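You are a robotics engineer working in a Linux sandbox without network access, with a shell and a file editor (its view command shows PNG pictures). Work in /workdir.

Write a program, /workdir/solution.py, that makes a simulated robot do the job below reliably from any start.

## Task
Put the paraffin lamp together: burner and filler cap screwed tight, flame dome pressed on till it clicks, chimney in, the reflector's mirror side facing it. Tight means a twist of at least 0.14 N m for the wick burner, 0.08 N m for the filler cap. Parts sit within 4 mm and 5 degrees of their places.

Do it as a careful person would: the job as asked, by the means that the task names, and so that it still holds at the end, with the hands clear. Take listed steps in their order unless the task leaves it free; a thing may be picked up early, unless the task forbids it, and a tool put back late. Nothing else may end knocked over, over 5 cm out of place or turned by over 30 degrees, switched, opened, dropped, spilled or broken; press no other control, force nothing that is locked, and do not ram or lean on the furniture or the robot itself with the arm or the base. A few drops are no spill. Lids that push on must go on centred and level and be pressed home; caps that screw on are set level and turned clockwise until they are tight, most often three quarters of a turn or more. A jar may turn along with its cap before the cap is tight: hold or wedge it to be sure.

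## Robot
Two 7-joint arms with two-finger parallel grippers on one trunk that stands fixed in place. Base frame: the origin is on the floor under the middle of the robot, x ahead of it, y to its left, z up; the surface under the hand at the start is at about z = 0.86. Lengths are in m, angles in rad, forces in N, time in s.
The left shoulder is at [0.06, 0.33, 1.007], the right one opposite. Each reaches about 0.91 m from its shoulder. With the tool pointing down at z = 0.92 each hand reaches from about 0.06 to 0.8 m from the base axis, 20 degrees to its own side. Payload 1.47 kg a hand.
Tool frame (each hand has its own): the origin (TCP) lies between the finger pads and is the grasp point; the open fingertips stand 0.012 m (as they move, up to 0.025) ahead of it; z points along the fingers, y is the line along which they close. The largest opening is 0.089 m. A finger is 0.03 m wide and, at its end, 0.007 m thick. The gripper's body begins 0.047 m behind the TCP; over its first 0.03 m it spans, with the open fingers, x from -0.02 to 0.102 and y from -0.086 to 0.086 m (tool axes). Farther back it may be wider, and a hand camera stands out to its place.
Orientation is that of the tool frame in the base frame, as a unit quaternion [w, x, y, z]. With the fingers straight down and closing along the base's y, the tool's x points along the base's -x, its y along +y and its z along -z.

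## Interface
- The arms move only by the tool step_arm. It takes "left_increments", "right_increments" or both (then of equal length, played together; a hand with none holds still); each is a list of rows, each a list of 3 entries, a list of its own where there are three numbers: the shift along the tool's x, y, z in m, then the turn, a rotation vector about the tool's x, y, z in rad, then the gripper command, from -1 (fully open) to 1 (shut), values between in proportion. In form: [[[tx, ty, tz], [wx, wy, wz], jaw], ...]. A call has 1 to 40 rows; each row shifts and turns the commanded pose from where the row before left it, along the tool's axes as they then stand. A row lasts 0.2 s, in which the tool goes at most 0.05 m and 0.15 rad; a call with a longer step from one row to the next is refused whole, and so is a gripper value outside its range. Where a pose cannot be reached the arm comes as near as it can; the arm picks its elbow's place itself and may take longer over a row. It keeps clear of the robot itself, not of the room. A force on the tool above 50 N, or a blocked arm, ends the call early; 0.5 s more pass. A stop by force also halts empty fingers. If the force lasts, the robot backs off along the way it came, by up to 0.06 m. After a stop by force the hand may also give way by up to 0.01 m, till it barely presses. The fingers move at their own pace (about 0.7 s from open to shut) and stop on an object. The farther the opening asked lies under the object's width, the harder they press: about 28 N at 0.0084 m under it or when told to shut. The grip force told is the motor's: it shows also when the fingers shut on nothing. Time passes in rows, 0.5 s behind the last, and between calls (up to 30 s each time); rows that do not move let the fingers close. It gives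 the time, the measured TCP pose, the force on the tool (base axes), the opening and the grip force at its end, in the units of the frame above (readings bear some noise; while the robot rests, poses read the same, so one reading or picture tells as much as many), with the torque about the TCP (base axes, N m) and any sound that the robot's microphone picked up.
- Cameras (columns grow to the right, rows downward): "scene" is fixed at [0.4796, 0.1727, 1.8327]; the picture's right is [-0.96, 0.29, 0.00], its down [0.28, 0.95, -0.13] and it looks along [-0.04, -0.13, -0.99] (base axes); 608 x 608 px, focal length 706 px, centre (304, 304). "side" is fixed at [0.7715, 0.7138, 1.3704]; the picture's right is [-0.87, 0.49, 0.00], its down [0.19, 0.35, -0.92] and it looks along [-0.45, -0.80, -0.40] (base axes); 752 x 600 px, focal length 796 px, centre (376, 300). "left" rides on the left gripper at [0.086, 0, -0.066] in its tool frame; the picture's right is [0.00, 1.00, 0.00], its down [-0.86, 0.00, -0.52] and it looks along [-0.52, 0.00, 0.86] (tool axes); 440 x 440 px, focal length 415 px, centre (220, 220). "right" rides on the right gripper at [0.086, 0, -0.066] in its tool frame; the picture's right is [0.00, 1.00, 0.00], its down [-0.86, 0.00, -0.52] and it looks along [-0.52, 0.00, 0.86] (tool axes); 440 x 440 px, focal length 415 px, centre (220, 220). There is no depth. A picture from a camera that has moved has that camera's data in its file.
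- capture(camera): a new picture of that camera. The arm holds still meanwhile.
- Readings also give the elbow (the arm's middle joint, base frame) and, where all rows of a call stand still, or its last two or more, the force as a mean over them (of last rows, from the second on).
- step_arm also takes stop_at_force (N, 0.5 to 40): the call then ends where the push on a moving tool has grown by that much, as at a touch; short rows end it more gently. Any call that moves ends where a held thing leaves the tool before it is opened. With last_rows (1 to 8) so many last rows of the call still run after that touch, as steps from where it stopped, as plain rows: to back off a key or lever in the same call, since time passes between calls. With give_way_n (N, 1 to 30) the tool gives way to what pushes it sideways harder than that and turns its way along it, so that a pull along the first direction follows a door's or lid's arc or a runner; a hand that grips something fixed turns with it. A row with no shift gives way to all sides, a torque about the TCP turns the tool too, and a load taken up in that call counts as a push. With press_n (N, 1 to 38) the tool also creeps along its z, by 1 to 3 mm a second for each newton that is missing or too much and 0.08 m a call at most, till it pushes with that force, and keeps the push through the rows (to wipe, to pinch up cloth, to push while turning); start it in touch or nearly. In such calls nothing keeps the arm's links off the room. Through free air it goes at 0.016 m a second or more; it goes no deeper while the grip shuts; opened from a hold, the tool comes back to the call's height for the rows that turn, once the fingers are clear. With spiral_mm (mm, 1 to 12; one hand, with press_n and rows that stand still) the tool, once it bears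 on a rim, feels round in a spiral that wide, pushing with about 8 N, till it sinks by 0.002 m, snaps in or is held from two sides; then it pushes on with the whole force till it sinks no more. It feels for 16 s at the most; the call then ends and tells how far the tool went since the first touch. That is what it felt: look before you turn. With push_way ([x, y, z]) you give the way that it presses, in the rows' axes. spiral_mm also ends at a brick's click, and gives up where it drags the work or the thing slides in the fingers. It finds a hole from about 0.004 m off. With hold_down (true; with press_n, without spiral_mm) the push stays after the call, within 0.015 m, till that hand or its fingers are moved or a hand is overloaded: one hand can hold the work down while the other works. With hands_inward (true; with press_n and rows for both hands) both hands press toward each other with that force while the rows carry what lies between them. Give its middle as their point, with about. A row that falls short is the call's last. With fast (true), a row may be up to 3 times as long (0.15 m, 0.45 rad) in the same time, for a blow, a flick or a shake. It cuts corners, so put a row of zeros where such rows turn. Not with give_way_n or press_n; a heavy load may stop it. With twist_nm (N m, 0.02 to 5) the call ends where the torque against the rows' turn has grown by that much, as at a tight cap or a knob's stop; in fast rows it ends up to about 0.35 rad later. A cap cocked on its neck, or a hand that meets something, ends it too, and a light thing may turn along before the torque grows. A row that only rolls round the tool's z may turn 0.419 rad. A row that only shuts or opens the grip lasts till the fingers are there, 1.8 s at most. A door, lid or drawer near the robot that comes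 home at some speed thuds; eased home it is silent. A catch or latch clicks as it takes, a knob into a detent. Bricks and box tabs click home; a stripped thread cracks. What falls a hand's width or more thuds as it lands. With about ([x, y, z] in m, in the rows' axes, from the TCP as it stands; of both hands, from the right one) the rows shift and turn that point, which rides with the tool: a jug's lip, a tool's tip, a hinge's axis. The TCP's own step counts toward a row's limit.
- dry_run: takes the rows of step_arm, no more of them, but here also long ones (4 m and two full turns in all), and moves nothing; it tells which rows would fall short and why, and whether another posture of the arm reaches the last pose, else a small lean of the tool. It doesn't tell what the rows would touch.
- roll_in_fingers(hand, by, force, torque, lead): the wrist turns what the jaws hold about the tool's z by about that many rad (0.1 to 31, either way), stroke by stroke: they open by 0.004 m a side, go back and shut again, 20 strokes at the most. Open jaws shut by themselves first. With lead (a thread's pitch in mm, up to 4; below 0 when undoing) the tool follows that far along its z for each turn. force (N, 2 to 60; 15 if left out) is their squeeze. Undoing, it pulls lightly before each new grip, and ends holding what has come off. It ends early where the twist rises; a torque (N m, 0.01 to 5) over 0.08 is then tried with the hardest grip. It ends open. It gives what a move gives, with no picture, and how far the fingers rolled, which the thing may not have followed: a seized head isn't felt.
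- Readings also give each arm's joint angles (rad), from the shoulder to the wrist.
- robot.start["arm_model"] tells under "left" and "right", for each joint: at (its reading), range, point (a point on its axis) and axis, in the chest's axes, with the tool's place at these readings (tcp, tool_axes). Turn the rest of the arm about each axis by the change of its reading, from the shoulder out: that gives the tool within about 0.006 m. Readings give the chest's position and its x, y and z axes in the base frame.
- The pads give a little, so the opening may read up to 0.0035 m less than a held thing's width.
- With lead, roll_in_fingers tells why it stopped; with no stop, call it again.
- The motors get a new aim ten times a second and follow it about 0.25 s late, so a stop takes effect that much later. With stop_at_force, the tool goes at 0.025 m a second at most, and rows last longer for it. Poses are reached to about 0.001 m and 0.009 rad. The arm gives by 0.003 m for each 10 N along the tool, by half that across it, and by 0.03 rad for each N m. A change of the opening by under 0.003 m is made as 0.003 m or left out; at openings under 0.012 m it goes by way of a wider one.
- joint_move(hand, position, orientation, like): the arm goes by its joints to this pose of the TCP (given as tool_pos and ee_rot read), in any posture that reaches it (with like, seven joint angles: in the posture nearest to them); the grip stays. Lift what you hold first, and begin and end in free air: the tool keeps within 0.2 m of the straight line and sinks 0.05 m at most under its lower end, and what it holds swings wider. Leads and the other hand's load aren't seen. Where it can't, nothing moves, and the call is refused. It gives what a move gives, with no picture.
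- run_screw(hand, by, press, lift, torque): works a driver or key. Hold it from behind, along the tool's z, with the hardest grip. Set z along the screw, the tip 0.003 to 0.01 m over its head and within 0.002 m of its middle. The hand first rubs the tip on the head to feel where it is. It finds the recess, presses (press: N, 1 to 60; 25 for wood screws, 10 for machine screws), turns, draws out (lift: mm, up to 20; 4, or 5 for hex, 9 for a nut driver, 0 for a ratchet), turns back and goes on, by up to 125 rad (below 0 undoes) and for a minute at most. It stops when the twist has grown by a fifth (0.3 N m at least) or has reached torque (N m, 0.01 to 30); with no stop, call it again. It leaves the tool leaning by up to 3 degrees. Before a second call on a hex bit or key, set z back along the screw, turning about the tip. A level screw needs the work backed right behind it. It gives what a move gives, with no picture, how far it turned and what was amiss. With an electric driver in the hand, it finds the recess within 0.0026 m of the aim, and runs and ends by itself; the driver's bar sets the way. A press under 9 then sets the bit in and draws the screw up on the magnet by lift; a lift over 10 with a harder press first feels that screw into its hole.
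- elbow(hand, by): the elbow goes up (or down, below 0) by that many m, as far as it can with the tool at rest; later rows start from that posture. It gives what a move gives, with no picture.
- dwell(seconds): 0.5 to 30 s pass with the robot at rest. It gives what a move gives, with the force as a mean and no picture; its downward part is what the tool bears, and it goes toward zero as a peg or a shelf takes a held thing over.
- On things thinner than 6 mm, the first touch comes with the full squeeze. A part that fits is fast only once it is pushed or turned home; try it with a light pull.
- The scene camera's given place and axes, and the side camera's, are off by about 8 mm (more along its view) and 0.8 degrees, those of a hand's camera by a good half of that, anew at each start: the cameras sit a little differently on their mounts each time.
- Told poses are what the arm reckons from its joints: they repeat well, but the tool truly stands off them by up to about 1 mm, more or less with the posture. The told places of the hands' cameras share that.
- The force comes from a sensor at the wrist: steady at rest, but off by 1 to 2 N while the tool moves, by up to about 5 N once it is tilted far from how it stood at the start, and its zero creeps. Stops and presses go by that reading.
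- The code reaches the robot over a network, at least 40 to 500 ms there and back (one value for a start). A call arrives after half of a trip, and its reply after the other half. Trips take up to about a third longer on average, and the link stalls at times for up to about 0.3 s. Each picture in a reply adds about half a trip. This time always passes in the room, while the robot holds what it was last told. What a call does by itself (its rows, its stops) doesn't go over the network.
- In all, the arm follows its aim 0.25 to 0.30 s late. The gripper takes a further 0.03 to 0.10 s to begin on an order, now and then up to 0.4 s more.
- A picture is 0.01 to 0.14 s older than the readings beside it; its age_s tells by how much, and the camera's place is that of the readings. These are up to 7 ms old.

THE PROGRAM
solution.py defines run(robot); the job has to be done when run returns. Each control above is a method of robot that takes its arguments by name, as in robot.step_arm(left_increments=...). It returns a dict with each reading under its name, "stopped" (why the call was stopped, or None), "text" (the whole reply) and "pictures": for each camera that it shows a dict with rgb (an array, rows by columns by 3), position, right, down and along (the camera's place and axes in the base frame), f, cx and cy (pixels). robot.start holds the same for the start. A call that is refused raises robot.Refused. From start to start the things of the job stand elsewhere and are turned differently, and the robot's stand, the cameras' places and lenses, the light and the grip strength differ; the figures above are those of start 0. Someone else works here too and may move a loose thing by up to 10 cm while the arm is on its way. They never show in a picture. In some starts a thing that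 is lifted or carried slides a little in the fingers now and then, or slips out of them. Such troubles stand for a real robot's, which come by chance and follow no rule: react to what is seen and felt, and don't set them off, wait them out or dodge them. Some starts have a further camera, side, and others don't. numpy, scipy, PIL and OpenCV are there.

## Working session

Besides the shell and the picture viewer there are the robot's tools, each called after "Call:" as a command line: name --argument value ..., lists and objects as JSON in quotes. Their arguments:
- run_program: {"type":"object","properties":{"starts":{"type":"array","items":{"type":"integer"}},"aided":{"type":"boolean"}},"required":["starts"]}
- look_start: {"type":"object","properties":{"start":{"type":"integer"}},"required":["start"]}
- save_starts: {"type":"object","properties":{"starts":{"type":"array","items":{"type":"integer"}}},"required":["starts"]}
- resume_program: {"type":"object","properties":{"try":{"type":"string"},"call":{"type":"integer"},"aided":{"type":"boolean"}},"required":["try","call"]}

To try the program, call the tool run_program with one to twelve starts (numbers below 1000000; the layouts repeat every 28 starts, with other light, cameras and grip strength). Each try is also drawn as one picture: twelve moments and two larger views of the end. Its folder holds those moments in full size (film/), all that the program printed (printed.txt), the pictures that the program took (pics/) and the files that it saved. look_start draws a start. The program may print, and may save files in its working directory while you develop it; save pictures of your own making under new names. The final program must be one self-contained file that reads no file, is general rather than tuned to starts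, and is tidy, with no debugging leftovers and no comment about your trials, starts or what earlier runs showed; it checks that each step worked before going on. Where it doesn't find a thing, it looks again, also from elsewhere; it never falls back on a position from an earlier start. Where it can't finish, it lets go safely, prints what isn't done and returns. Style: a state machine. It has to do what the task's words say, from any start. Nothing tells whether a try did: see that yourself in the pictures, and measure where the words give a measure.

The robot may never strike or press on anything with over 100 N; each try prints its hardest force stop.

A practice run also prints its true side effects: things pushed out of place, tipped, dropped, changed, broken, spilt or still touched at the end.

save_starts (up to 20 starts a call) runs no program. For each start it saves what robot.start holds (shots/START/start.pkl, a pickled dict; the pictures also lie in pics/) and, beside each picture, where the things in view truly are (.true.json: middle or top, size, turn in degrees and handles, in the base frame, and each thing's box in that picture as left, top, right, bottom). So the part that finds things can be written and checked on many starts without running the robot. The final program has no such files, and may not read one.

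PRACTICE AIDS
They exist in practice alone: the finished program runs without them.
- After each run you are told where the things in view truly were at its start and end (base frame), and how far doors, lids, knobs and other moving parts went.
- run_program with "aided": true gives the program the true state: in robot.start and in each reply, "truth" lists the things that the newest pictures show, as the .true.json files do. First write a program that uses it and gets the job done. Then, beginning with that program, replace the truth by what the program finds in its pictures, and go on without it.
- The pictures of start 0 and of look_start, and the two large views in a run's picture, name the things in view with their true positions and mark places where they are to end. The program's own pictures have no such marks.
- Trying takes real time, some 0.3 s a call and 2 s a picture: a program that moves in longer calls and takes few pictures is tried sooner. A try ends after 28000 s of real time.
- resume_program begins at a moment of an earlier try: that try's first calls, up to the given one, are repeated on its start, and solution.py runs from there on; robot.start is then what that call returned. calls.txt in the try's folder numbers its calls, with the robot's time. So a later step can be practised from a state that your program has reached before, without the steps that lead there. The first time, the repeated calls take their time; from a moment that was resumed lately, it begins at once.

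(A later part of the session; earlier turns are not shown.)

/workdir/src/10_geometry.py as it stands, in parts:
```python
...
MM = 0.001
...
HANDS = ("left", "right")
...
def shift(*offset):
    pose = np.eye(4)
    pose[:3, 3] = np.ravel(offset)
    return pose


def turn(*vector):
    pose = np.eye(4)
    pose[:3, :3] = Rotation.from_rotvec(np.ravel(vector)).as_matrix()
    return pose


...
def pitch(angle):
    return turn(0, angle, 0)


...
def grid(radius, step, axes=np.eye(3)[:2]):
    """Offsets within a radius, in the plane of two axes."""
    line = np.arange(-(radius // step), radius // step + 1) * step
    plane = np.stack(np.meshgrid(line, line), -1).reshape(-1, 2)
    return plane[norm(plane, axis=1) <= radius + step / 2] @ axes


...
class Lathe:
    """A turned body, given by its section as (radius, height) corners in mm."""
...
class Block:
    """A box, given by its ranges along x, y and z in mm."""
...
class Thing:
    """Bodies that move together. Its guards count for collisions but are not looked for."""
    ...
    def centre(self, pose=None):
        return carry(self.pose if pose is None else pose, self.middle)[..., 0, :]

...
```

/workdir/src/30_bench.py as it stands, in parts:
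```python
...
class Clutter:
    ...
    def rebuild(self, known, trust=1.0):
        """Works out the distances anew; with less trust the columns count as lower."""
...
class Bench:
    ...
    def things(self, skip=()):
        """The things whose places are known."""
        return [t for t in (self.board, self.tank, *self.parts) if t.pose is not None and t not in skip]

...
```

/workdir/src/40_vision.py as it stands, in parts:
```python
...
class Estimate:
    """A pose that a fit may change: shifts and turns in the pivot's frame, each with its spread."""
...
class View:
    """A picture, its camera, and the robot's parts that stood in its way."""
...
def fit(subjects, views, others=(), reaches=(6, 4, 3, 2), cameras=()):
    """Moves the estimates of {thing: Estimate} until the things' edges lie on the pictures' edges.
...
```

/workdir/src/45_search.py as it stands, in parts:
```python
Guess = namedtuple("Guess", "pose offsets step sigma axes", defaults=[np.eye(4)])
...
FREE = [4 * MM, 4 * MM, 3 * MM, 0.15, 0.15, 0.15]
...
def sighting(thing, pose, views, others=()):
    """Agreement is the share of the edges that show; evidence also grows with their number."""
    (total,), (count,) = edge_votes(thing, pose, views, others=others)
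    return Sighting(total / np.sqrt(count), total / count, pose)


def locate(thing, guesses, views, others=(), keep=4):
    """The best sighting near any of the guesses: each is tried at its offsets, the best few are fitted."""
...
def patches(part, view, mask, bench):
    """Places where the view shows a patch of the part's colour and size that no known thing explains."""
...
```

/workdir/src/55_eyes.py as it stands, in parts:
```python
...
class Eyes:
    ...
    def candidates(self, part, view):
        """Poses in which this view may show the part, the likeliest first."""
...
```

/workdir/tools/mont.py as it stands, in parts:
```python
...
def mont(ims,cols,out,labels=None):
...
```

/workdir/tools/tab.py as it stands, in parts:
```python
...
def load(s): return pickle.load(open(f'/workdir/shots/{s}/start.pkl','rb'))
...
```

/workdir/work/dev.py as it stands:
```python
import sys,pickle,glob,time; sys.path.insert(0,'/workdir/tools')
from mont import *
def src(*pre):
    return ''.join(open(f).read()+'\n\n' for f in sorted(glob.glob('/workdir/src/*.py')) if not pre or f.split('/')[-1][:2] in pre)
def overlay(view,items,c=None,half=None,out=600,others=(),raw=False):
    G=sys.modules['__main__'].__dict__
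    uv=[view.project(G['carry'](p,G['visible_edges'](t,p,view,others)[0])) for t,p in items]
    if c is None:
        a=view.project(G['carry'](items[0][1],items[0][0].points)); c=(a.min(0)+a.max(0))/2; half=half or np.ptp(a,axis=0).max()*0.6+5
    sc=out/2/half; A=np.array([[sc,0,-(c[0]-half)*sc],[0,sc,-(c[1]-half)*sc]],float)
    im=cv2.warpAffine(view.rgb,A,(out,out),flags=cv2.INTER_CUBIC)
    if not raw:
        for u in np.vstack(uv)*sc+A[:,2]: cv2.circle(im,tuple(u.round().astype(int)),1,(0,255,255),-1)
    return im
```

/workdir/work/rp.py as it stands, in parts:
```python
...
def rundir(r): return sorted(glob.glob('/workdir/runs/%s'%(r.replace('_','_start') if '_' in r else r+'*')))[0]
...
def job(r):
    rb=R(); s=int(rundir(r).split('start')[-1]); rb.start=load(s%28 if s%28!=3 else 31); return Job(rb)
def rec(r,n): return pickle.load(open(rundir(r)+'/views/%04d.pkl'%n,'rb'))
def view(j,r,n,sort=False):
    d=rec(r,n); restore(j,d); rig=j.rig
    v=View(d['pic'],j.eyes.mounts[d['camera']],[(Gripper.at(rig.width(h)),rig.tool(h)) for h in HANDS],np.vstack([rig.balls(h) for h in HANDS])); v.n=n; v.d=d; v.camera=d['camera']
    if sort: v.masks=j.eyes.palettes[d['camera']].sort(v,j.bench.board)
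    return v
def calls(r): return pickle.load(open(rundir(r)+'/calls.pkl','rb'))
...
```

View /workdir/work/m.png

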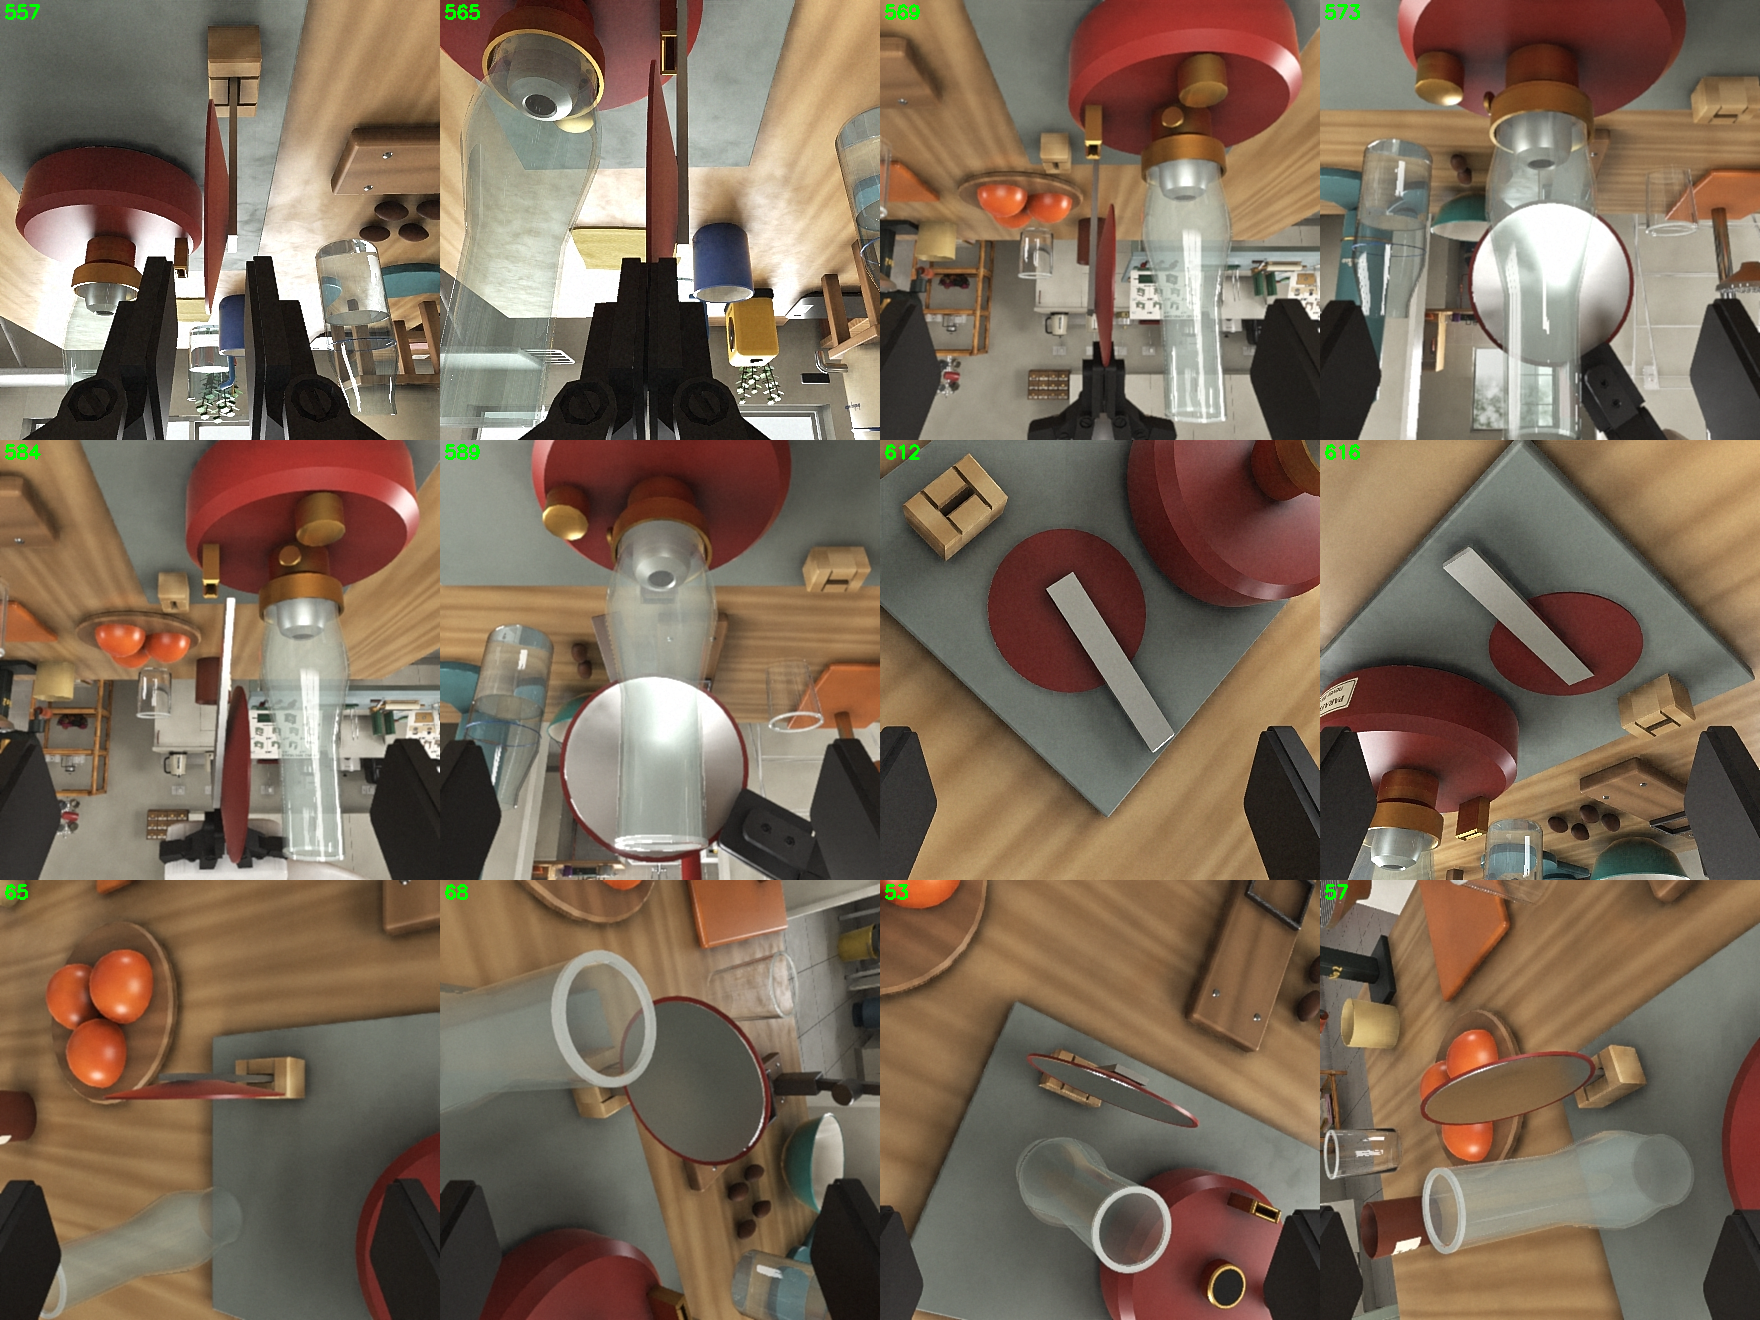

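```bash
cd /workdir && grep -vE "^ *[0-9.]+ (FASTEN|CARRY|RECOVER|SURVEY|CHOOSE|RELEASE)|hold |mount" runs/015_start11/printed.txt | sed -E 's/ \([0-9]+ s real\)//; s/\| tank.*//; s/ +/ /g' | cut -c1-150 | awk 'NR>8' | head -75; cd work; python - <<'E'
from rp import *
for n,k,a,o in calls('015_4'):
    if 153<=n<=160 or 173<=n<=180:
        inc=a.get('right_increments'); print(n,k,o['time_s'],'w',o['right_gripper_width'],'F',o['right_wrist_force'],'T',o['right_wrist_torque'],o['right_tool_pos'],o['right_joint angles'][6],inc and (len(inc),np.sum([r[0] for r in inc],0),np.sum([r[1] for r in inc],0)))
E
```

```text
 188.7 shows flame dome True [(80, 0.75), (83, 0.67)] at [ 0.3577 -0.2162 0.8755] tilt 179.6 | err [-0.3 0.8 0.5] tt 180
 203.2 shows filler cap True [(87, 0.61), (90, 0.58)] at [0.6274 0.0427 0.8806] tilt 0.5 | err [-0.6 -0.3 -0.4] tt 0
 217.3 rejected wick burner #97 at [0.4972 0.0245 0.9599] tilt 0.0 | err [-140.8 194.5 61.9] tt 0
 234.9 rejected wick burner #108 at [ 0.8645 -0.1066 0.8872] tilt 74.4 | err [226.5 63.4 -10.8] tt 0
 243.0 rejected wick burner #112 at [0.4972 0.0245 0.9599] tilt 0.0 | err [-140.8 194.5 61.9] tt 0
 253.7 rejected wick burner #118 at [0.4972 0.0245 0.9599] tilt 0.0 | err [-140.8 194.5 61.9] tt 0
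 272.8 shows wick burner False [(124, 0.22), (127, 0.31)] at [0.9019 0.5952 0.8958] tilt 16.6 | err [263.9 765.2 -2.2] tt 0
 277.2 shows wick burner False [(127, 0.31), (130, 0.32)] at [0.9024 0.5954 0.8955] tilt 15.6 | err [264.4 765.4 -2.5] tt 0
 277.2 rejected wick burner #130 at [0.8916 0.5811 0.8875] tilt 80.7 | err [253.6 751.1 -10.5] tt 0
 285.6 rejected wick burner #134 at [0.4972 0.0245 0.9599] tilt 0.0 | err [-140.8 194.5 61.9] tt 0
 305.0 rejected wick burner #144 at [ 0.4412 -0.3677 0.887 ] tilt 70.9 | err [-196.8 -197.7 -11. ] tt 0
 319.1 shows wick burner False [(148, 0.05), (151, 0.42)] at [ 0.5504 -0.3761 0.889 ] tilt 77.2 | err [ -87.6 -206.1 -9. ] tt 0
 332.5 rejected wick burner #157 at [ 0.5306 -0.3736 0.8887] tilt 71.1 | err [-107.4 -203.6 -9.3] tt 0
 346.1 rejected wick burner #164 at [ 0.4336 -0.4523 0.8881] tilt 73.3 | err [-204.4 -282.3 -9.9] tt 0
 351.6 rejected wick burner #167 at [0.4972 0.0245 0.9599] tilt 0.0 | err [-140.8 194.5 61.9] tt 0
 369.7 rejected wick burner #176 at [ 0.4965 -0.3739 0.8871] tilt 70.5 | err [-141.5 -203.9 -10.9] tt 0
 383.7 rejected wick burner #182 at [ 0.5412 -0.3777 0.8875] tilt 71.3 | err [ -96.8 -207.7 -10.5] tt 0
 389.5 rejected wick burner #185 at [ 0.5473 -0.4937 0.8885] tilt 80.4 | err [ -90.7 -323.7 -9.5] tt 0
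 403.4 rejected wick burner #192 at [0.4972 0.0245 0.9599] tilt 0.0 | err [-140.8 194.5 61.9] tt 0
Setback: the wick burner is not to be found.
 426.7 shows wick burner False [(200, 0.03), (203, 0.36)] at [ 0.4338 -0.3865 0.8874] tilt 82.3 | err [-204.2 -216.5 -10.6] tt 0
 436.7 rejected wick burner #207 at [ 0.4366 -0.371 0.8868] tilt 77.2 | err [-201.4 -201. -11.2] tt 0
 442.0 rejected wick burner #210 at [ 0.4352 -0.4562 0.887 ] tilt 77.1 | err [-202.8 -286.2 -11. ] tt 0
 446.9 rejected wick burner #213 at [ 0.5686 -0.3773 0.889 ] tilt 77.1 | err [ -69.4 -207.3 -9. ] tt 0
 454.3 rejected wick burner #217 at [0.4972 0.0245 0.9599] tilt 0.0 | err [-140.8 194.5 61.9] tt 0
 468.4 rejected wick burner #224 at [0.4972 0.0245 0.9599] tilt 0.0 | err [-140.8 194.5 61.9] tt 0
 477.3 rejected wick burner #230 at [0.4972 0.0245 0.9599] tilt 0.0 | err [-140.8 194.5 61.9] tt 0
 487.5 rejected wick burner #236 at [0.4972 0.0245 0.9599] tilt 0.0 | err [-140.8 194.5 61.9] tt 0
 515.9 shows wick burner False [(246, 0.22), (250, 0.24)] at [0.8839 0.5903 0.8974] tilt 18.3 | err [245.9 760.3 -0.6] tt 0
 524.6 shows wick burner False [(250, 0.13), (254, 0.29)] at [0.9038 0.6 0.8918] tilt 21.0 | err [265.8 770. -6.2] tt 0
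 524.6 rejected wick burner #254 at [0.9006 0.5975 0.8871] tilt 156.4 | err [262.6 767.5 -10.9] tt 0
 529.1 rejected wick burner #257 at [0.9325 0.7147 0.8914] tilt 24.7 | err [294.5 884.7 -6.6] tt 0
 533.3 rejected wick burner #260 at [0.9279 0.7214 0.8871] tilt 169.2 | err [289.9 891.4 -10.9] tt 0
 541.3 rejected wick burner #264 at [0.4972 0.0245 0.9599] tilt 0.0 | err [-140.8 194.5 61.9] tt 0
 560.5 rejected wick burner #274 at [ 0.4407 -0.3679 0.8868] tilt 70.9 | err [-197.3 -197.9 -11.2] tt 0
 583.4 rejected wick burner #284 at [ 0.5303 -0.3736 0.8888] tilt 71.0 | err [-107.7 -203.6 -9.2] tt 0
 592.6 rejected wick burner #288 at [ 0.4369 -0.4495 0.8862] tilt 152.1 | err [-201.1 -279.5 -11.8] tt 0
 598.0 rejected wick burner #291 at [0.4972 0.0245 0.9599] tilt 0.0 | err [-140.8 194.5 61.9] tt 0
 614.3 rejected wick burner #300 at [ 0.4913 -0.3745 0.8877] tilt 75.9 | err [-146.7 -204.5 -10.3] tt 0
 627.8 rejected wick burner #306 at [ 0.5338 -0.3784 0.8878] tilt 76.2 | err [-104.2 -208.4 -10.2] tt 0
 651.4 rejected wick burner #315 at [ 0.5639 -0.4375 0.8869] tilt 73.0 | err [ -74.1 -267.5 -11.1] tt 0
 657.1 rejected wick burner #318 at [0.4972 0.0245 0.9599] tilt 0.0 | err [-140.8 194.5 61.9] tt 0
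Setback: the wick burner is not to be found.
 680.2 shows wick burner False [(326, 0.03), (329, 0.36)] at [ 0.4334 -0.3862 0.8857] tilt 82.4 | err [-204.6 -216.2 -12.3] tt 0
 690.3 rejected wick burner #333 at [ 0.4366 -0.3713 0.8869] tilt 77.2 | err [-201.4 -201.3 -11.1] tt 0
 695.5 rejected wick burner #336 at [ 0.4352 -0.4562 0.887 ] tilt 77.1 | err [-202.8 -286.2 -11. ] tt 0
 700.6 rejected wick burner #339 at [ 0.5687 -0.377 0.8888] tilt 76.7 | err [ -69.3 -207. -9.2] tt 0
 707.5 rejected wick burner #343 at [0.4972 0.0245 0.9599] tilt 0.0 | err [-140.8 194.5 61.9] tt 0
 721.2 rejected wick burner #350 at [0.4972 0.0245 0.9599] tilt 0.0 | err [-140.8 194.5 61.9] tt 0
 731.2 rejected wick burner #356 at [0.4972 0.0245 0.9599] tilt 0.0 | err [-140.8 194.5 61.9] tt 0
 741.6 rejected wick burner #362 at [0.4972 0.0245 0.9599] tilt 0.0 | err [-140.8 194.5 61.9] tt 0
 767.9 shows wick burner False [(371, 0.22), (375, 0.25)] at [0.887 0.5897 0.8928] tilt 19.3 | err [249. 759.7 -5.2] tt 0
 775.3 rejected wick burner #379 at [0.8882 0.6065 0.8861] tilt 155.9 | err [250.2 776.5 -11.9] tt 0
 781.0 rejected wick burner #382 at [0.9358 0.7148 0.8918] tilt 25.1 | err [297.8 884.8 -6.2] tt 0
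 788.2 rejected wick burner #386 at [0.4972 0.0245 0.9599] tilt 0.0 | err [-140.8 194.5 61.9] tt 0
 800.7 rejected wick burner #392 at [ 0.5504 -0.3741 0.8867] tilt 76.7 | err [ -87.6 -204.1 -11.3] tt 0
 805.5 rejected wick burner #395 at [ 0.4345 -0.3676 0.8871] tilt 82.0 | err [-203.5 -197.6 -10.9] tt 0
 816.3 shows wick burner False [(398, 0.06), (401, 0.35)] at [ 0.4371 -0.4485 0.8859] tilt 71.4 | err [-200.9 -278.5 -12.1] tt 0
 833.9 rejected wick burner #409 at [ 0.4451 -0.4676 0.8928] tilt 22.1 | err [-192.9 -297.6 -5.2] tt 0
 841.8 rejected wick burner #413 at [0.4972 0.0245 0.9599] tilt 0.0 | err [-140.8 194.5 61.9] tt 0
 859.4 rejected wick burner #423 at [ 0.5581 -0.376 0.893 ] tilt 16.2 | err [ -79.9 -206. -5. ] tt 0
 875.5 rejected wick burner #430 at [0.4972 0.0245 0.9599] tilt 0.0 | err [-140.8 194.5 61.9] tt 0
Setback: the wick burner is not to be found.
 899.1 rejected wick burner #441 at [ 0.4366 -0.3711 0.8868] tilt 77.2 | err [-201.4 -201.1 -11.2] tt 0
 904.6 rejected wick burner #444 at [ 0.4352 -0.4562 0.8869] tilt 77.1 | err [-202.8 -286.2 -11.1] tt 0
 917.5 rejected wick burner #451 at [ 0.5686 -0.3773 0.8889] tilt 77.2 | err [ -69.4 -207.3 -9.1] tt 0
 935.3 rejected wick burner #459 at [0.4972 0.0245 0.9599] tilt 0.0 | err [-140.8 194.5 61.9] tt 0
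 946.0 rejected wick burner #465 at [0.4972 0.0245 0.9599] tilt 0.0 | err [-140.8 194.5 61.9] tt 0
 956.8 rejected wick burner #471 at [0.4972 0.0245 0.9599] tilt 0.0 | err [-140.8 194.5 61.9] tt 0
 967.0 rejected wick burner #477 at [0.4972 0.0245 0.9599] tilt 0.0 | err [-140.8 194.5 61.9] tt 0
 993.8 rejected wick burner #490 at [0.9008 0.5996 0.8866] tilt 155.4 | err [262.8 769.6 -11.4] tt 0
 999.6 rejected wick burner #493 at [0.9339 0.7138 0.8919] tilt 24.7 | err [295.9 883.8 -6.1] tt 0
1008.3 rejected wick burner #497 at [0.4972 0.0245 0.9599] tilt 0.0 | err [-140.8 194.5 61.9] tt 0
1034.2 rejected wick burner #511 at [ 0.4353 -0.4608 0.888 ] tilt 77.4 | err [-202.7 -290.8 -10. ] tt 0
1039.6 rejected wick burner #514 at [ 0.4384 -0.3688 0.8873] tilt 77.7 | err [-199.6 -198.8 -10.7] tt 0
153 step_arm 323.9 w 0.034 F [0.2, -0.4, 0.3] T [0.06, 0.04, 0.0] [0.5465, -0.0837, 0.9646] -2.304 (19, array([ 0.0004, -0.0006, -0.005 ]), array([ 0.0059, -0.0011, -4.6   ]))
154 step_arm 331.4 w 0.0268 F [-0.6, -0.7, 5.6] T [0.01, 0.0, 0.01] [0.547, -0.0833, 0.963] 2.185 (33, array([0.    , 0.    , 0.0065]), array([0. , 0. , 4.6]))
155 step_arm 336.2 w 0.034 F [0.0, -0.3, 0.1] T [0.06, 0.02, 0.0] [0.5459, -0.0832, 0.9643] -2.302 (19, array([ 0.0006, -0.0008, -0.005 ]), array([ 0.0088, -0.0017, -4.6   ]))
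156 step_arm 343.7 w 0.0268 F [-0.6, -2.6, 4.9] T [-0.01, 0.0, 0.02] [0.5465, -0.0837, 0.9626] 2.182 (33, array([0.    , 0.    , 0.0062]), array([0. , 0. , 4.6]))
157 step_arm 348.5 w 0.0336 F [-0.1, -0.3, -0.1] T [0.05, 0.0, -0.01] [0.5463, -0.0831, 0.9646] -2.309 (19, array([ 0.0008,  0.0001, -0.005 ]), array([ 0.0035,  0.0024, -4.6   ]))
158 step_arm 350.6 w 0.0264 F [-0.3, 0.0, 0.5] T [0.08, -0.01, -0.11] [0.5462, -0.083, 0.9643] -1.998 (33, array([0.   , 0.   , 0.005]), array([0. , 0. , 4.6]))
159 step_arm 351.5 w 0.0264 F [-6.9, -3.8, 16.9] T [-0.13, 0.27, 0.12] [0.5462, -0.083, 0.9643] -1.976 (1, array([-0.0002, -0.0001,  0.0108]), array([ 0.0037, -0.0014,  0.035 ]))
160 step_arm 352.9 w 0.0336 F [-0.2, -0.1, 0.3] T [0.01, -0.01, -0.01] [0.5463, -0.0829, 0.9642] -1.983 (2, array([ 0.0002,  0.0001, -0.0108]), array([-0.0037,  0.0014, -0.0116]))
173 step_arm 376.2 w 0.0336 F [-0.2, -0.4, 0.3] T [0.07, -0.04, 0.0] [0.5465, -0.0836, 0.9646] -2.3 (4, array([ 0., -0.,  0.]), array([ 0., -0.,  0.]))
174 step_arm 377.9 w 0.0264 F [-0.5, 0.1, 0.7] T [0.04, -0.02, -0.12] [0.5466, -0.0833, 0.9647] -2.269 (33, array([0.    , 0.    , 0.0065]), array([0. , 0. , 4.6]))
175 step_arm 378.8 w 0.0264 F [-3.3, -2.0, 9.6] T [-0.09, 0.21, 0.15] [0.5466, -0.0832, 0.9646] -2.244 (1, array([-0.0002,  0.0003,  0.0056]), array([0.0004, 0.002 , 0.035 ]))
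176 step_arm 379.8 w 0.0264 F [-3.3, -2.3, 9.7] T [-0.07, 0.18, 0.15] [0.5466, -0.0832, 0.9646] -2.204 (1, array([ 0., -0.,  0.]), array([-0.   , -0.   ,  0.035]))
177 step_arm 380.7 w 0.0264 F [-2.9, -2.4, 9.3] T [-0.08, 0.23, 0.14] [0.5466, -0.0831, 0.9646] -2.175 (1, array([0., 0., 0.]), array([ 0.   , -0.   ,  0.035]))
178 step_arm 381.7 w 0.0268 F [-3.3, -2.8, 9.2] T [-0.1, 0.16, 0.44] [0.5466, -0.0831, 0.9646] -2.14 (1, array([ 0., -0.,  0.]), array([-0.   ,  0.   ,  0.035]))
179 step_arm 383.1 w 0.0336 F [0.0, -0.3, -0.1] T [0.05, 0.01, 0.0] [0.5466, -0.0828, 0.9643] -2.138 (2, array([ 0.0002, -0.0001, -0.0055]), array([ 0.0023, -0.0069, -0.0104]))
180 step_arm 385.1 w 0.0336 F [-0.1, -0.1, -0.1] T [0.02, -0.02, 0.0] [0.5463, -0.0826, 1.0246] -2.138 (6, array([ 0.  , -0.  , -0.06]), array([0., 0., 0.]))
```

```bash
cd /workdir/work; cat > t1.py <<'E'
from rp import *
def track(r,n0,n1,h):
    aim=None
    for n,k,a,o in calls(r):
        if n0<=n<=n1:
            inc=a.get(h+'_increments'); z=o[h+'_tool_pos'][2]
            if aim is None: aim=z; print(n,'start',z); continue
            if inc: aim-=sum(x[0][2] for x in inc)
            print(n,k,'rows',inc and len(inc),'aim-meas %.1f'%(1000*(aim-z)),'z',z,'Fz',o[h+'_wrist_force'][2],'Tz',o[h+'_wrist_torque'][2],'w',o[h+'_gripper_width'],str(o['stopped'])[:20])
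            if o['stopped']: aim=z
track('015_4',145,160,'right')
E
python t1.py; grep -n -A3 "SCREW" ../runs/015_start1/printed.txt | cut -c1-150; grep -E "shows wick burner True|SURVEY None|PICK wick" ../runs/015_start11/printed.txt | cut -c1-150; ls ../runs/015_start11/views | head -16 | tr '\n' ' '; grep -h twists ../runs/015_*/printed.txt | cut -c1-150
```

```text
145 start 1.0237
147 step_arm rows 1 aim-meas 0.0 z 1.0237 Fz 0.0 Tz -0.01 w 0.034 None
148 step_arm rows 13 aim-meas -0.8 z 0.9645 Fz 0.2 Tz -0.01 w 0.034 None
149 step_arm rows 4 aim-meas -1.0 z 0.9647 Fz 0.2 Tz -0.01 w 0.034 None
150 step_arm rows 33 aim-meas -5.9 z 0.9631 Fz 5.1 Tz 0.01 w 0.0268 None
151 step_arm rows 19 aim-meas -2.1 z 0.9643 Fz 0.1 Tz -0.01 w 0.0336 None
152 step_arm rows 33 aim-meas -7.0 z 0.9628 Fz 4.3 Tz 0.01 w 0.0268 None
153 step_arm rows 19 aim-meas -3.8 z 0.9646 Fz 0.3 Tz 0.0 w 0.034 None
154 step_arm rows 33 aim-meas -8.7 z 0.963 Fz 5.6 Tz 0.01 w 0.0268 None
155 step_arm rows 19 aim-meas -5.0 z 0.9643 Fz 0.1 Tz 0.0 w 0.034 None
156 step_arm rows 33 aim-meas -9.5 z 0.9626 Fz 4.9 Tz 0.02 w 0.0268 None
157 step_arm rows 19 aim-meas -6.5 z 0.9646 Fz -0.1 Tz -0.01 w 0.0336 None
158 step_arm rows 33 aim-meas -11.2 z 0.9643 Fz 0.5 Tz -0.11 w 0.0264 stopped in row 5 (ri
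159 step_arm rows 1 aim-meas -10.8 z 0.9643 Fz 16.9 Tz 0.12 w 0.0264 None
160 step_arm rows 2 aim-meas 0.1 z 0.9642 Fz 0.3 Tz -0.01 w 0.0336 None
26: 209.8 SCREW wick burner #104 (453 s real)
27- 209.8   stroke ('right', 4.6)
28- 284.9    #123 step_arm stop: TWIST heard: None
29-Setback: the right hand did not get through: None.
--
33: 294.9 SCREW wick burner #130 (672 s real)
34- 294.9   stroke ('right', 4.6)
35- 310.9    #138 step_arm stop: TWIST heard: None
36- 320.6   twists [-0.01, -0.01, -0.01, -0.01, -0.01, -0.14, 0.16, 0.18, 0.19, 0.21, 0.23, 0.23, 0.24, 0.24, 0.6, -0.01]
--
62: 428.4 SCREW filler cap #210 (933 s real)
63- 428.4   stroke ('right', 0.95)
64- 544.9    #258 step_arm stop: TWIST heard: None
65-Setback: the right hand did not get through: None.
--
69: 555.3 SCREW filler cap #265 (1290 s real)
70- 555.3   stroke ('right', 0.95)
71- 570.6    #273 step_arm stop: TWIST heard: None
72- 576.6   twists [0.0, 0.0, -0.01, -0.08, -0.02, -0.01, -0.01, -0.01, -0.01, -0.1, 0.12, 0.13, 0.11, 0.14, 0.15, -0.01]
  75.3 SURVEY None #39 (131 s real)
1383.7   shows wick burner True [(684, 0.63), (688, 0.58)] at [ 0.6403 -0.1689  0.8987] tilt 0.3 | err [2.3 1.1 0.7] tt 0
1383.7 PICK wick burner #688 (2424 s real)
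0005.pkl 0006.pkl 0007.pkl 0011.pkl 0015.pkl 0018.pkl 0022.pkl 0028.pkl 0032.pkl 0036.pkl 0039.pkl 0043.pkl 0046.pkl 0050.pkl 0053.pkl 0056.pkl  298.3   twists [-0.01, 0.0, 0.0, 0.0, -0.19, 0.2, 0.22, 0.23, 0.21, 0.25, 0.24, 0.23, 0.17, 0.21, 0.62, -0.01]
 543.9   twists [-0.01, 0.0, 0.0, 0.0, 0.01, 0.0, 0.0, 0.01, 0.0, 0.0, -0.11, 0.14, 0.15, 0.14, 0.22, 0.0]
 320.6   twists [-0.01, -0.01, -0.01, -0.01, -0.01, -0.14, 0.16, 0.18, 0.19, 0.21, 0.23, 0.23, 0.24, 0.24, 0.6, -0.01]
 576.6   twists [0.0, 0.0, -0.01, -0.08, -0.02, -0.01, -0.01, -0.01, -0.01, -0.1, 0.12, 0.13, 0.11, 0.14, 0.15, -0.01]
 321.8   twists [0.02, 0.02, 0.01, 0.02, 0.02, -0.13, 0.17, 0.2, 0.22, 0.24, 0.26, 0.26, 0.27, 0.26, 0.68, 0.02]
 541.6   twists [0.0, -0.02, 0.01, 0.01, 0.02, 0.0, 0.01, 0.0, 0.02, 0.02, -0.14, 0.15, 0.16, 0.16, 0.26, 0.01]
1569.7   twists [0.02, 0.03, 0.02, 0.03, 0.03, -0.09, 0.2, 0.21, 0.22, 0.22, 0.25, 0.27, 0.27, 0.26, 0.36, 0.01]
1817.5   twists [0.03, 0.03, 0.02, 0.02, 0.03, 0.02, 0.02, 0.03, 0.03, -0.08, 0.16, 0.17, 0.18, 0.18, 0.22, 0.03]
 323.4   twists [0.01, 0.0, 0.0, -0.1, 0.14, 0.17, 0.18, 0.19, 0.22, 0.24, 0.24, 0.26, 0.22, 0.27, 0.42, 0.01]
 549.1   twists [0.01, 0.01, 0.01, -0.01, 0.0, 0.0, -0.01, 0.01, 0.02, -0.07, 0.14, 0.16, 0.15, 0.14, 0.3, 0.01]
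 310.3   twists [-0.02, -0.01, -0.01, -0.01, -0.01, -0.01, -0.15, 0.16, 0.2, 0.21, 0.22, 0.24, 0.23, 0.23, 0.53, 0.0]
 523.6   twists [-0.02, -0.02, -0.02, -0.02, -0.02, -0.02, -0.01, -0.01, -0.1, 0.12, 0.12, 0.12, 0.13, 0.12, 0.25, -0.02]
 306.0   twists [0.01, 0.01, 0.01, 0.01, -0.15, 0.2, 0.21, 0.23, 0.24, 0.26, 0.27, 0.25, 0.2, 0.19, 0.37, 0.0]
 525.7   twists [0.14, -0.02, -0.01, 0.0, -0.01, 0.0, 0.0, 0.02, 0.0, 0.01, 0.01, -0.01, -0.01, -0.1, 0.16, 0.0]
 383.1   twists [0.0, 0.0, 0.0, 0.0, -0.01, 0.01, -0.01, 0.0, 0.0, 0.0, -0.12, 0.15, 0.15, 0.14, 0.44, 0.0]
 347.2   twists [0.02, 0.13, 0.0, -0.01, 0.0, 0.0, 0.0, 0.0, 0.01, 0.01, 0.0, 0.0, 0.0, -0.1, 0.16, 0.01]
 310.5   twists [0.0, -0.01, 0.0, 0.0, 0.0, -0.16, 0.16, 0.17, 0.2, 0.23, 0.22, 0.24, 0.24, 0.24, 0.6, -0.01]
 576.9   twists [-0.01, -0.01, -0.01, -0.01, -0.01, -0.02, -0.02, -0.01, -0.02, -0.01, -0.01, -0.11, 0.13, 0.12, 0.28, -0.02]
 353.1   twists [0.01, 0.01, 0.01, 0.01, 0.01, 0.01, -0.14, 0.18, 0.21, 0.23, 0.23, 0.25, 0.26, 0.25, 0.52, 0.01]
 649.9   twists [0.04, 0.03, 0.03, 0.01, 0.01, 0.01, 0.01, 0.01, -0.12, 0.12, 0.15, 0.16, 0.15, 0.16, 0.47, 0.01]
 411.4   twists [0.02, 0.02, 0.01, 0.02, 0.02, -0.12, 0.2, 0.21, 0.23, 0.26, 0.27, 0.27, 0.28, 0.26, 0.78, 0.02]
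 745.3   twists [0.02, 0.02, 0.03, 0.01, 0.02, 0.02, 0.02, 0.02, 0.02, -0.08, 0.17, 0.16, 0.15, 0.16, 0.42, 0.02]
```

```bash
cd /workdir/work; sed -n '148,152p' ../runs/015_start4/calls.txt | cut -c1-300; cat > t2.py <<'E'
from rp import *
import glob
res={k:[] for k in ('exact',4,5)}; rot={k:[] for k in ('exact',2,3,4)}
def tool(o,h):
    w,x,y,z=o[h+'_ee_rot']; return shift(o[h+'_tool_pos'])@turn(Rotation.from_quat([x,y,z,w]).as_rotvec())
for s in (0,1,2,7,10,12,14):
    C=calls('015_%d'%s)
    for (n0,k0,a0,o0),(n,k,a,o) in zip(C,C[1:]):
        for h in HANDS:
            inc=a.get(h+'_increments')
            if inc and len(inc)>=5 and not o['stopped'] and not o0['stopped'] and abs(o0[h+'_wrist_force'][2]-o[h+'_wrist_force'][2])<1 and norm(np.sum([r[1] for r in inc],0))<0.1:
                for key in res:
                    T=tool(o0,h)
                    for t,w,_ in inc: T=T@shift(t if key=='exact' else np.round(t,key))@turn(w)
                    res[key].append(1000*(inv(T)@tool(o,h))[:3,3])
for k,v in res.items(): print(k,len(v),np.sqrt(np.mean(np.square(v),0)),np.mean(v,0))
E
python t2.py
```

```text
148 297.7 s step_arm
149 299.3 s step_arm
150 306.8 s step_arm
151 311.6 s step_arm
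152 319.1 s step_arm
exact 129 [0.3887 0.4475 0.4217] [-0.0312  0.0033  0.0331]
4 129 [0.3887 0.4475 0.4291] [-0.0312  0.0033  0.0936]
5 129 [0.3887 0.4475 0.4251] [-0.0312  0.0033  0.015 ]
```

```bash
cd /workdir/work; cat > t3.py <<'E'
from rp import *
ims=[];N=[]
for r,n,name in [('015_11',43,'wick burner'),('015_4',72,'flame dome'),('015_5',90,'flame dome')]:
    j=job(r); v=view(j,r,n,sort=True); b=j.bench
    st=sorted(glob.glob(rundir(r)+'/state*.pkl'))[0]; d=pickle.load(open(st,'rb')); b.clutter.empty=np.unpackbits(d['empty'])[:b.clutter.empty.size].reshape(b.clutter.empty.shape)>0; b.clutter.rebuild(b.things())
    p=[p for p in b.parts if p.name==name][0]; print(r,v.camera,v.d['truth'][name]['centre'],v.d['truth'][name]['tilt'],'edge',b.clutter.edge)
    P=patches(p,v,v.masks[p.colour],b)
    print([(round(float(s),2),pl[:2].round(3).tolist()) for s,pl in P[:16]])
    print([p.centre(c).round(3).tolist() for c in j.eyes.candidates(p,v)])
    im=v.rgb.copy(); ims.append(im); m=im.copy(); m[v.masks[p.colour]]=(255,0,255); ims.append(m); N+=[n,n]
mont(ims[::2]+ims[1::2],3,'m.png',N)
E
OMP_NUM_THREADS=1 python t3.py
```

```text
015_11 scene [0.638, -0.17, 0.898] 0 edge 0.16
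[(0.41, [0.44, -0.371]), (0.4, [0.544, -0.484]), (0.39, [0.44, -0.478]), (0.39, [0.547, -0.38]), (0.26, [0.627, 0.042])]
[[0.437, -0.371, 0.887], [0.435, -0.456, 0.887], [0.569, -0.377, 0.889], [0.497, 0.024, 0.96]]
015_4 scene [0.708, -0.215, 0.881] 27 edge 0.21
[(0.59, [0.706, -0.215]), (0.58, [0.733, -0.444]), (0.51, [0.993, -0.176]), (0.5, [0.463, -0.017]), (0.5, [0.996, -0.096]), (0.5, [1.011, 0.346]), (0.42, [0.788, -0.197]), (0.38, [0.91, -0.261]), (0.36, [0.877, -0.197]), (0.34, [1.011, 0.014]), (0.32, [0.861, -0.246]), (0.3, [0.628, 0.131]), (0.24, [0.941, -0.011]), (0.23, [0.941, 0.032]), (0.22, [0.892, -0.011]), (0.22, [0.463, 0.116])]
[[0.997, -0.182, 0.877], [0.735, -0.448, 0.877], [1.009, 0.334, 0.877]]
015_5 scene [0.573, -0.144, 0.887] 0 edge 0.16
[(0.51, [0.628, -0.362]), (0.5, [0.604, -0.39]), (0.48, [0.975, 0.008]), (0.48, [0.89, 0.084]), (0.48, [0.902, -0.071]), (0.45, [0.929, 0.096]), (0.45, [0.552, 0.616]), (0.44, [0.566, 0.135]), (0.42, [0.3, -0.721]), (0.39, [0.434, -0.575]), (0.39, [0.741, -0.153]), (0.38, [0.768, -0.156]), (0.38, [0.759, -0.104]), (0.37, [0.783, -0.131]), (0.37, [0.581, 0.099]), (0.33, [0.227, -0.633])]
[[0.986, 0.006, 0.877], [0.894, 0.096, 0.877], [0.903, -0.073, 0.876]]
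```

View /workdir/work/m.png

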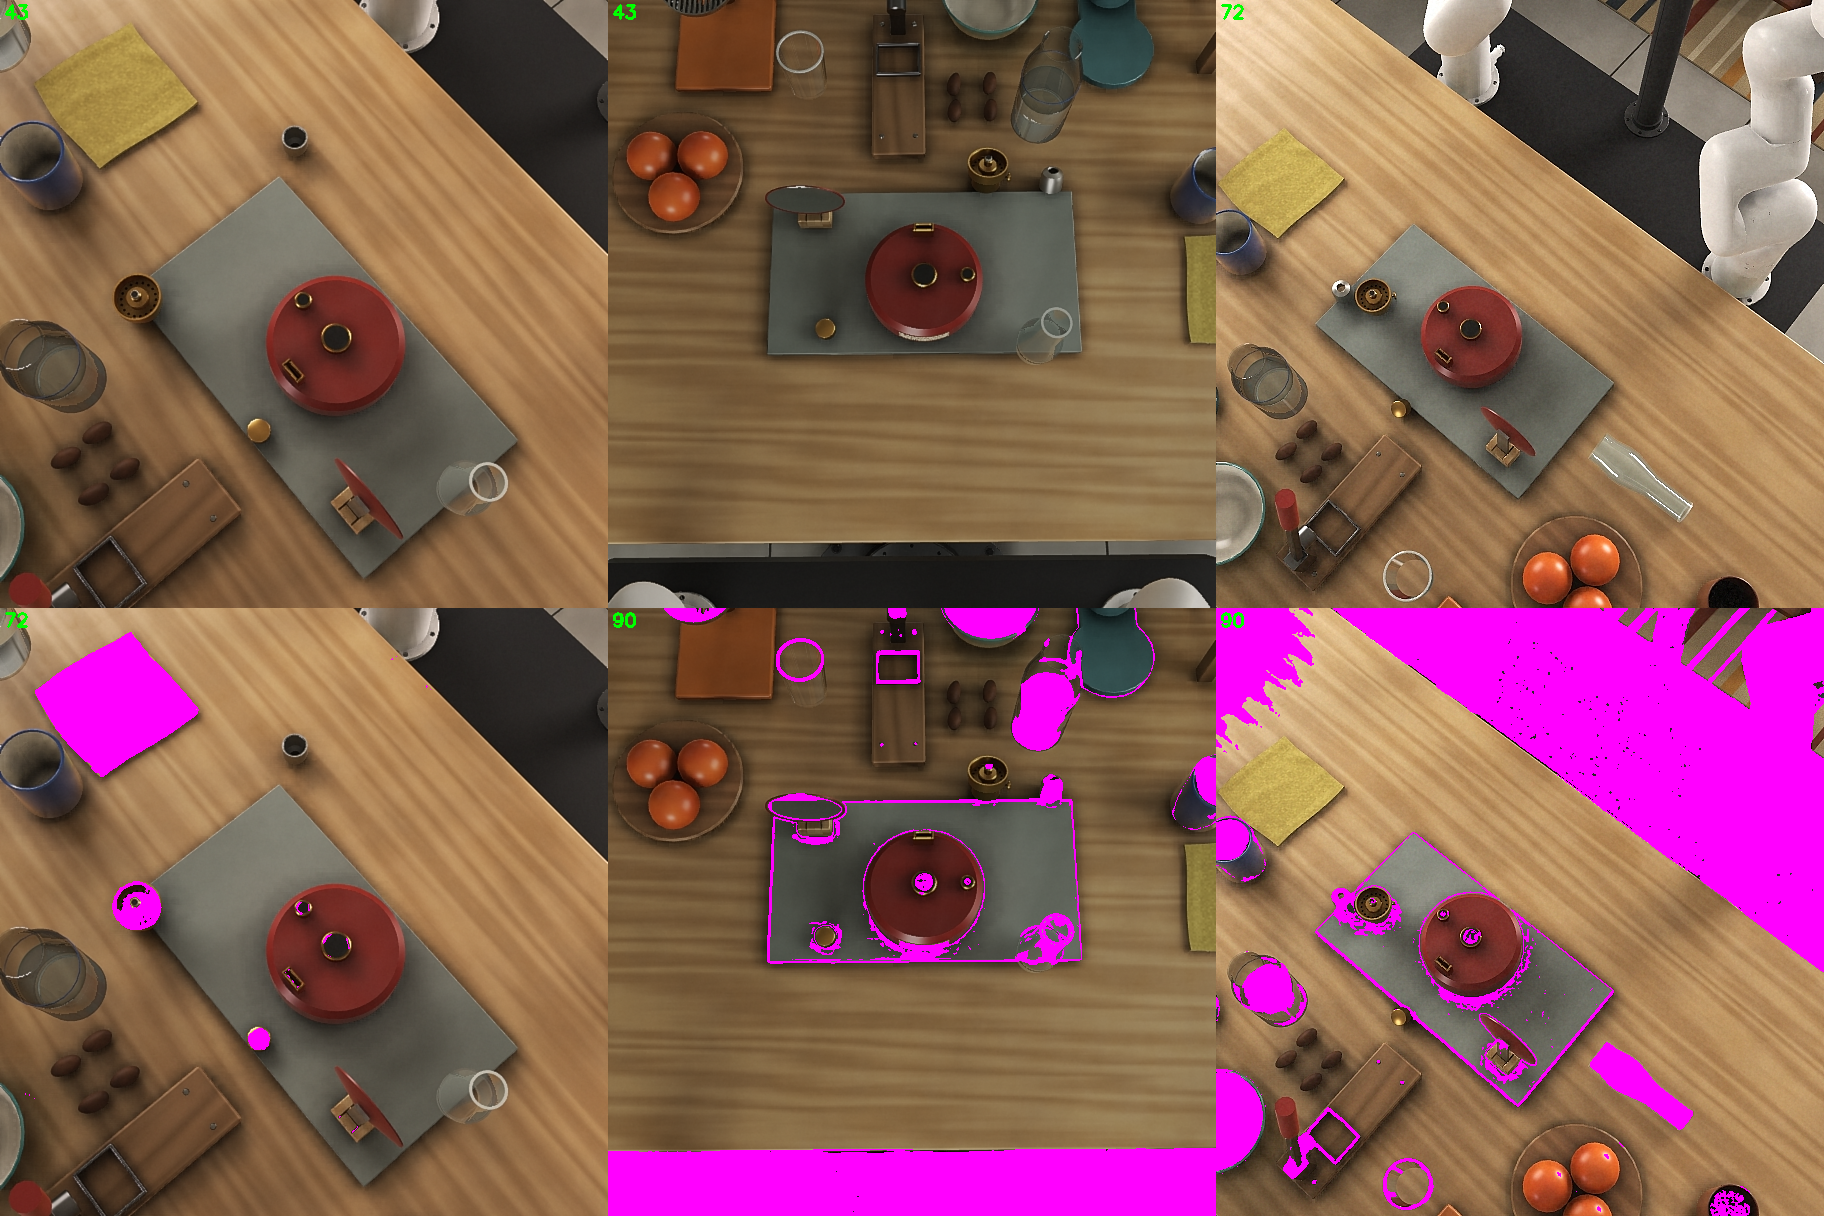

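```bash
cd /workdir/work; cp -r ../src bak/src3; cat > t4.py <<'E'
from rp import *
import re
# good reflector view sets: (run, views)
sets=[]
for s in (0,1,2,5,7,10,14):
    r='015_%d'%s; L=open(rundir(r)+'/printed.txt').read().split('\n')
    for i,l in enumerate(L):
        if 'measure True' in l and ('ALIGN reflector' in L[i-1] or 'CHECK reflector' in L[i-1]): sets.append((r,[int(x) for x in re.findall(r'\((\d+), ',l)]))
D=[]
for r,ns in sets:
    j=job(r); V=[view(j,r,n) for n in ns]; b=j.bench; p=b.parts[4]
    for v in V: v.slack.sigma=4*View.SLACK
    fit({b.tank:Estimate([2*MM,2*MM,0,0,0,0.02],b.tank.pose,b.tank.pose)},V,b.things(),cameras=['slack'])
    seen=locate(p,[Guess(p.pose,grid(0.005,0.001),0.001,FREE)],V,b.things())
    D.append((r,j,V,seen.pose))
j=job('015_8'); V=[view(j,'015_8',n) for n in (612,616)]; d=rec('015_8',620) if 0 else None
def model(R=52,hf=11.3,hb=9.3,rm=49.1,zc=105,top=110,w=9.3,t=1.5,rims=(3,4,5),flanks=(0,1,2)):
    return Thing('r',[Block((-t,t),(-w,w),(0,top)),Lathe([(0,t),(18,t+(hb-t)*(18/R)**2),(36,t+(hb-t)*(36/R)**2),(R,hb),(R,hf),(rm,hf),(0,hf)],rims,flanks,at=shift(0,0,zc*MM)@pitch(-np.pi/2))])
def score(**k):
    m=model(**k); a=[]
    for r,j,V,pose in D:
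        O=j.bench.things([j.bench.parts[4]]); e=Estimate(FREE,pose,shift(m.centre(pose))); fit({m:e},V,O,(3,2))
        s=sighting(m,e.pose,V,O); a.append((s.agreement,s.evidence))
    return np.mean(a,0).round(3)
print(len(D),score())
for k,vals in dict(R=(51,53),hf=(10.5,12.1),hb=(8.3,10.3),rm=(48.3,50),zc=(104,106),top=(107,113,116),w=(8.8,9.8),t=(1.2,1.9),rims=((4,5),(3,5),(4,),(3,4)),flanks=((),)).items():
    print(k,[(v,score(**{k:v}).tolist()) for v in vals],flush=True)
pickle.dump([(r,[v.n for v in V],pose) for r,j,V,pose in D],open('refl.pkl','wb'))
m=model(); ims=[]
for r,j,V,pose in D[:6]:
    O=j.bench.things([j.bench.parts[4]]); e=Estimate(FREE,pose,shift(m.centre(pose))); fit({m:e},V,O,(3,2))
    for v in V[-2:]: ims.append(overlay(v,[(m,e.pose)],out=460,others=O))
mont(ims,4,'m.png',list(range(len(ims))))
E
time OMP_NUM_THREADS=1 python t4.py
```

```text
14 [ 0.628 21.333]
R [(51, [0.645, 21.887]), (53, [0.55, 18.838])]
hf [(10.5, [0.647, 21.963]), (12.1, [0.582, 19.361])]
hb [(8.3, [0.579, 19.402]), (10.3, [0.645, 22.141])]
rm [(48.3, [0.619, 20.973]), (50, [0.622, 21.184])]
zc [(104, [0.63, 21.397]), (106, [0.624, 21.192])]
top [(107, [0.628, 21.271]), (113, [0.628, 21.363]), (116, [0.626, 21.351])]
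w [(8.8, [0.621, 21.069]), (9.8, [0.631, 21.454])]
t [(1.2, [0.617, 20.918]), (1.9, [0.634, 21.472])]
rims [((4, 5), [0.651, 19.756]), ((3, 5), [0.62, 17.99]), ((4,), [0.607, 15.551]), ((3, 4), [0.595, 17.717])]
flanks [((), [0.631, 21.058])]
real	1m4.407s
user	1m4.220s
sys	0m0.400s
```

```bash
cd /workdir/work; sed -i 's/def model(R=52,hf=11.3,hb=9.3,rm=49.1,zc=105,top=110,w=9.3,t=1.5,rims=(3,4,5)/def model(R=51.5,hf=10.8,hb=9.8,rm=49.1,zc=104.8,top=112,w=9.6,t=1.75,rims=(4,5)/; s/^for k,vals in dict(.*/for k,vals in dict(R=(51,52),hf=(10.2,11.4),hb=(8.8,10.5),rm=(48.5,49.7),zc=(104,105.6),w=(9.3,10),t=(1.5,2.1),rims=((3,4,5),(3,5))).items():/' t4.py; OMP_NUM_THREADS=1 python t4.py
```

```text
14 [ 0.663 20.284]
R [(51, [0.658, 20.126]), (52, [0.659, 20.159])]
hf [(10.2, [0.627, 19.45]), (11.4, [0.669, 20.387])]
hb [(8.8, [0.663, 20.161]), (10.5, [0.656, 20.558])]
rm [(48.5, [0.655, 19.945]), (49.7, [0.656, 20.111])]
zc [(104, [0.664, 20.336]), (105.6, [0.661, 20.203])]
w [(9.3, [0.661, 20.2]), (10, [0.662, 20.273])]
t [(1.5, [0.658, 20.066]), (2.1, [0.666, 20.333])]
rims [((3, 4, 5), [0.659, 22.706]), ((3, 5), [0.649, 19.173])]
```

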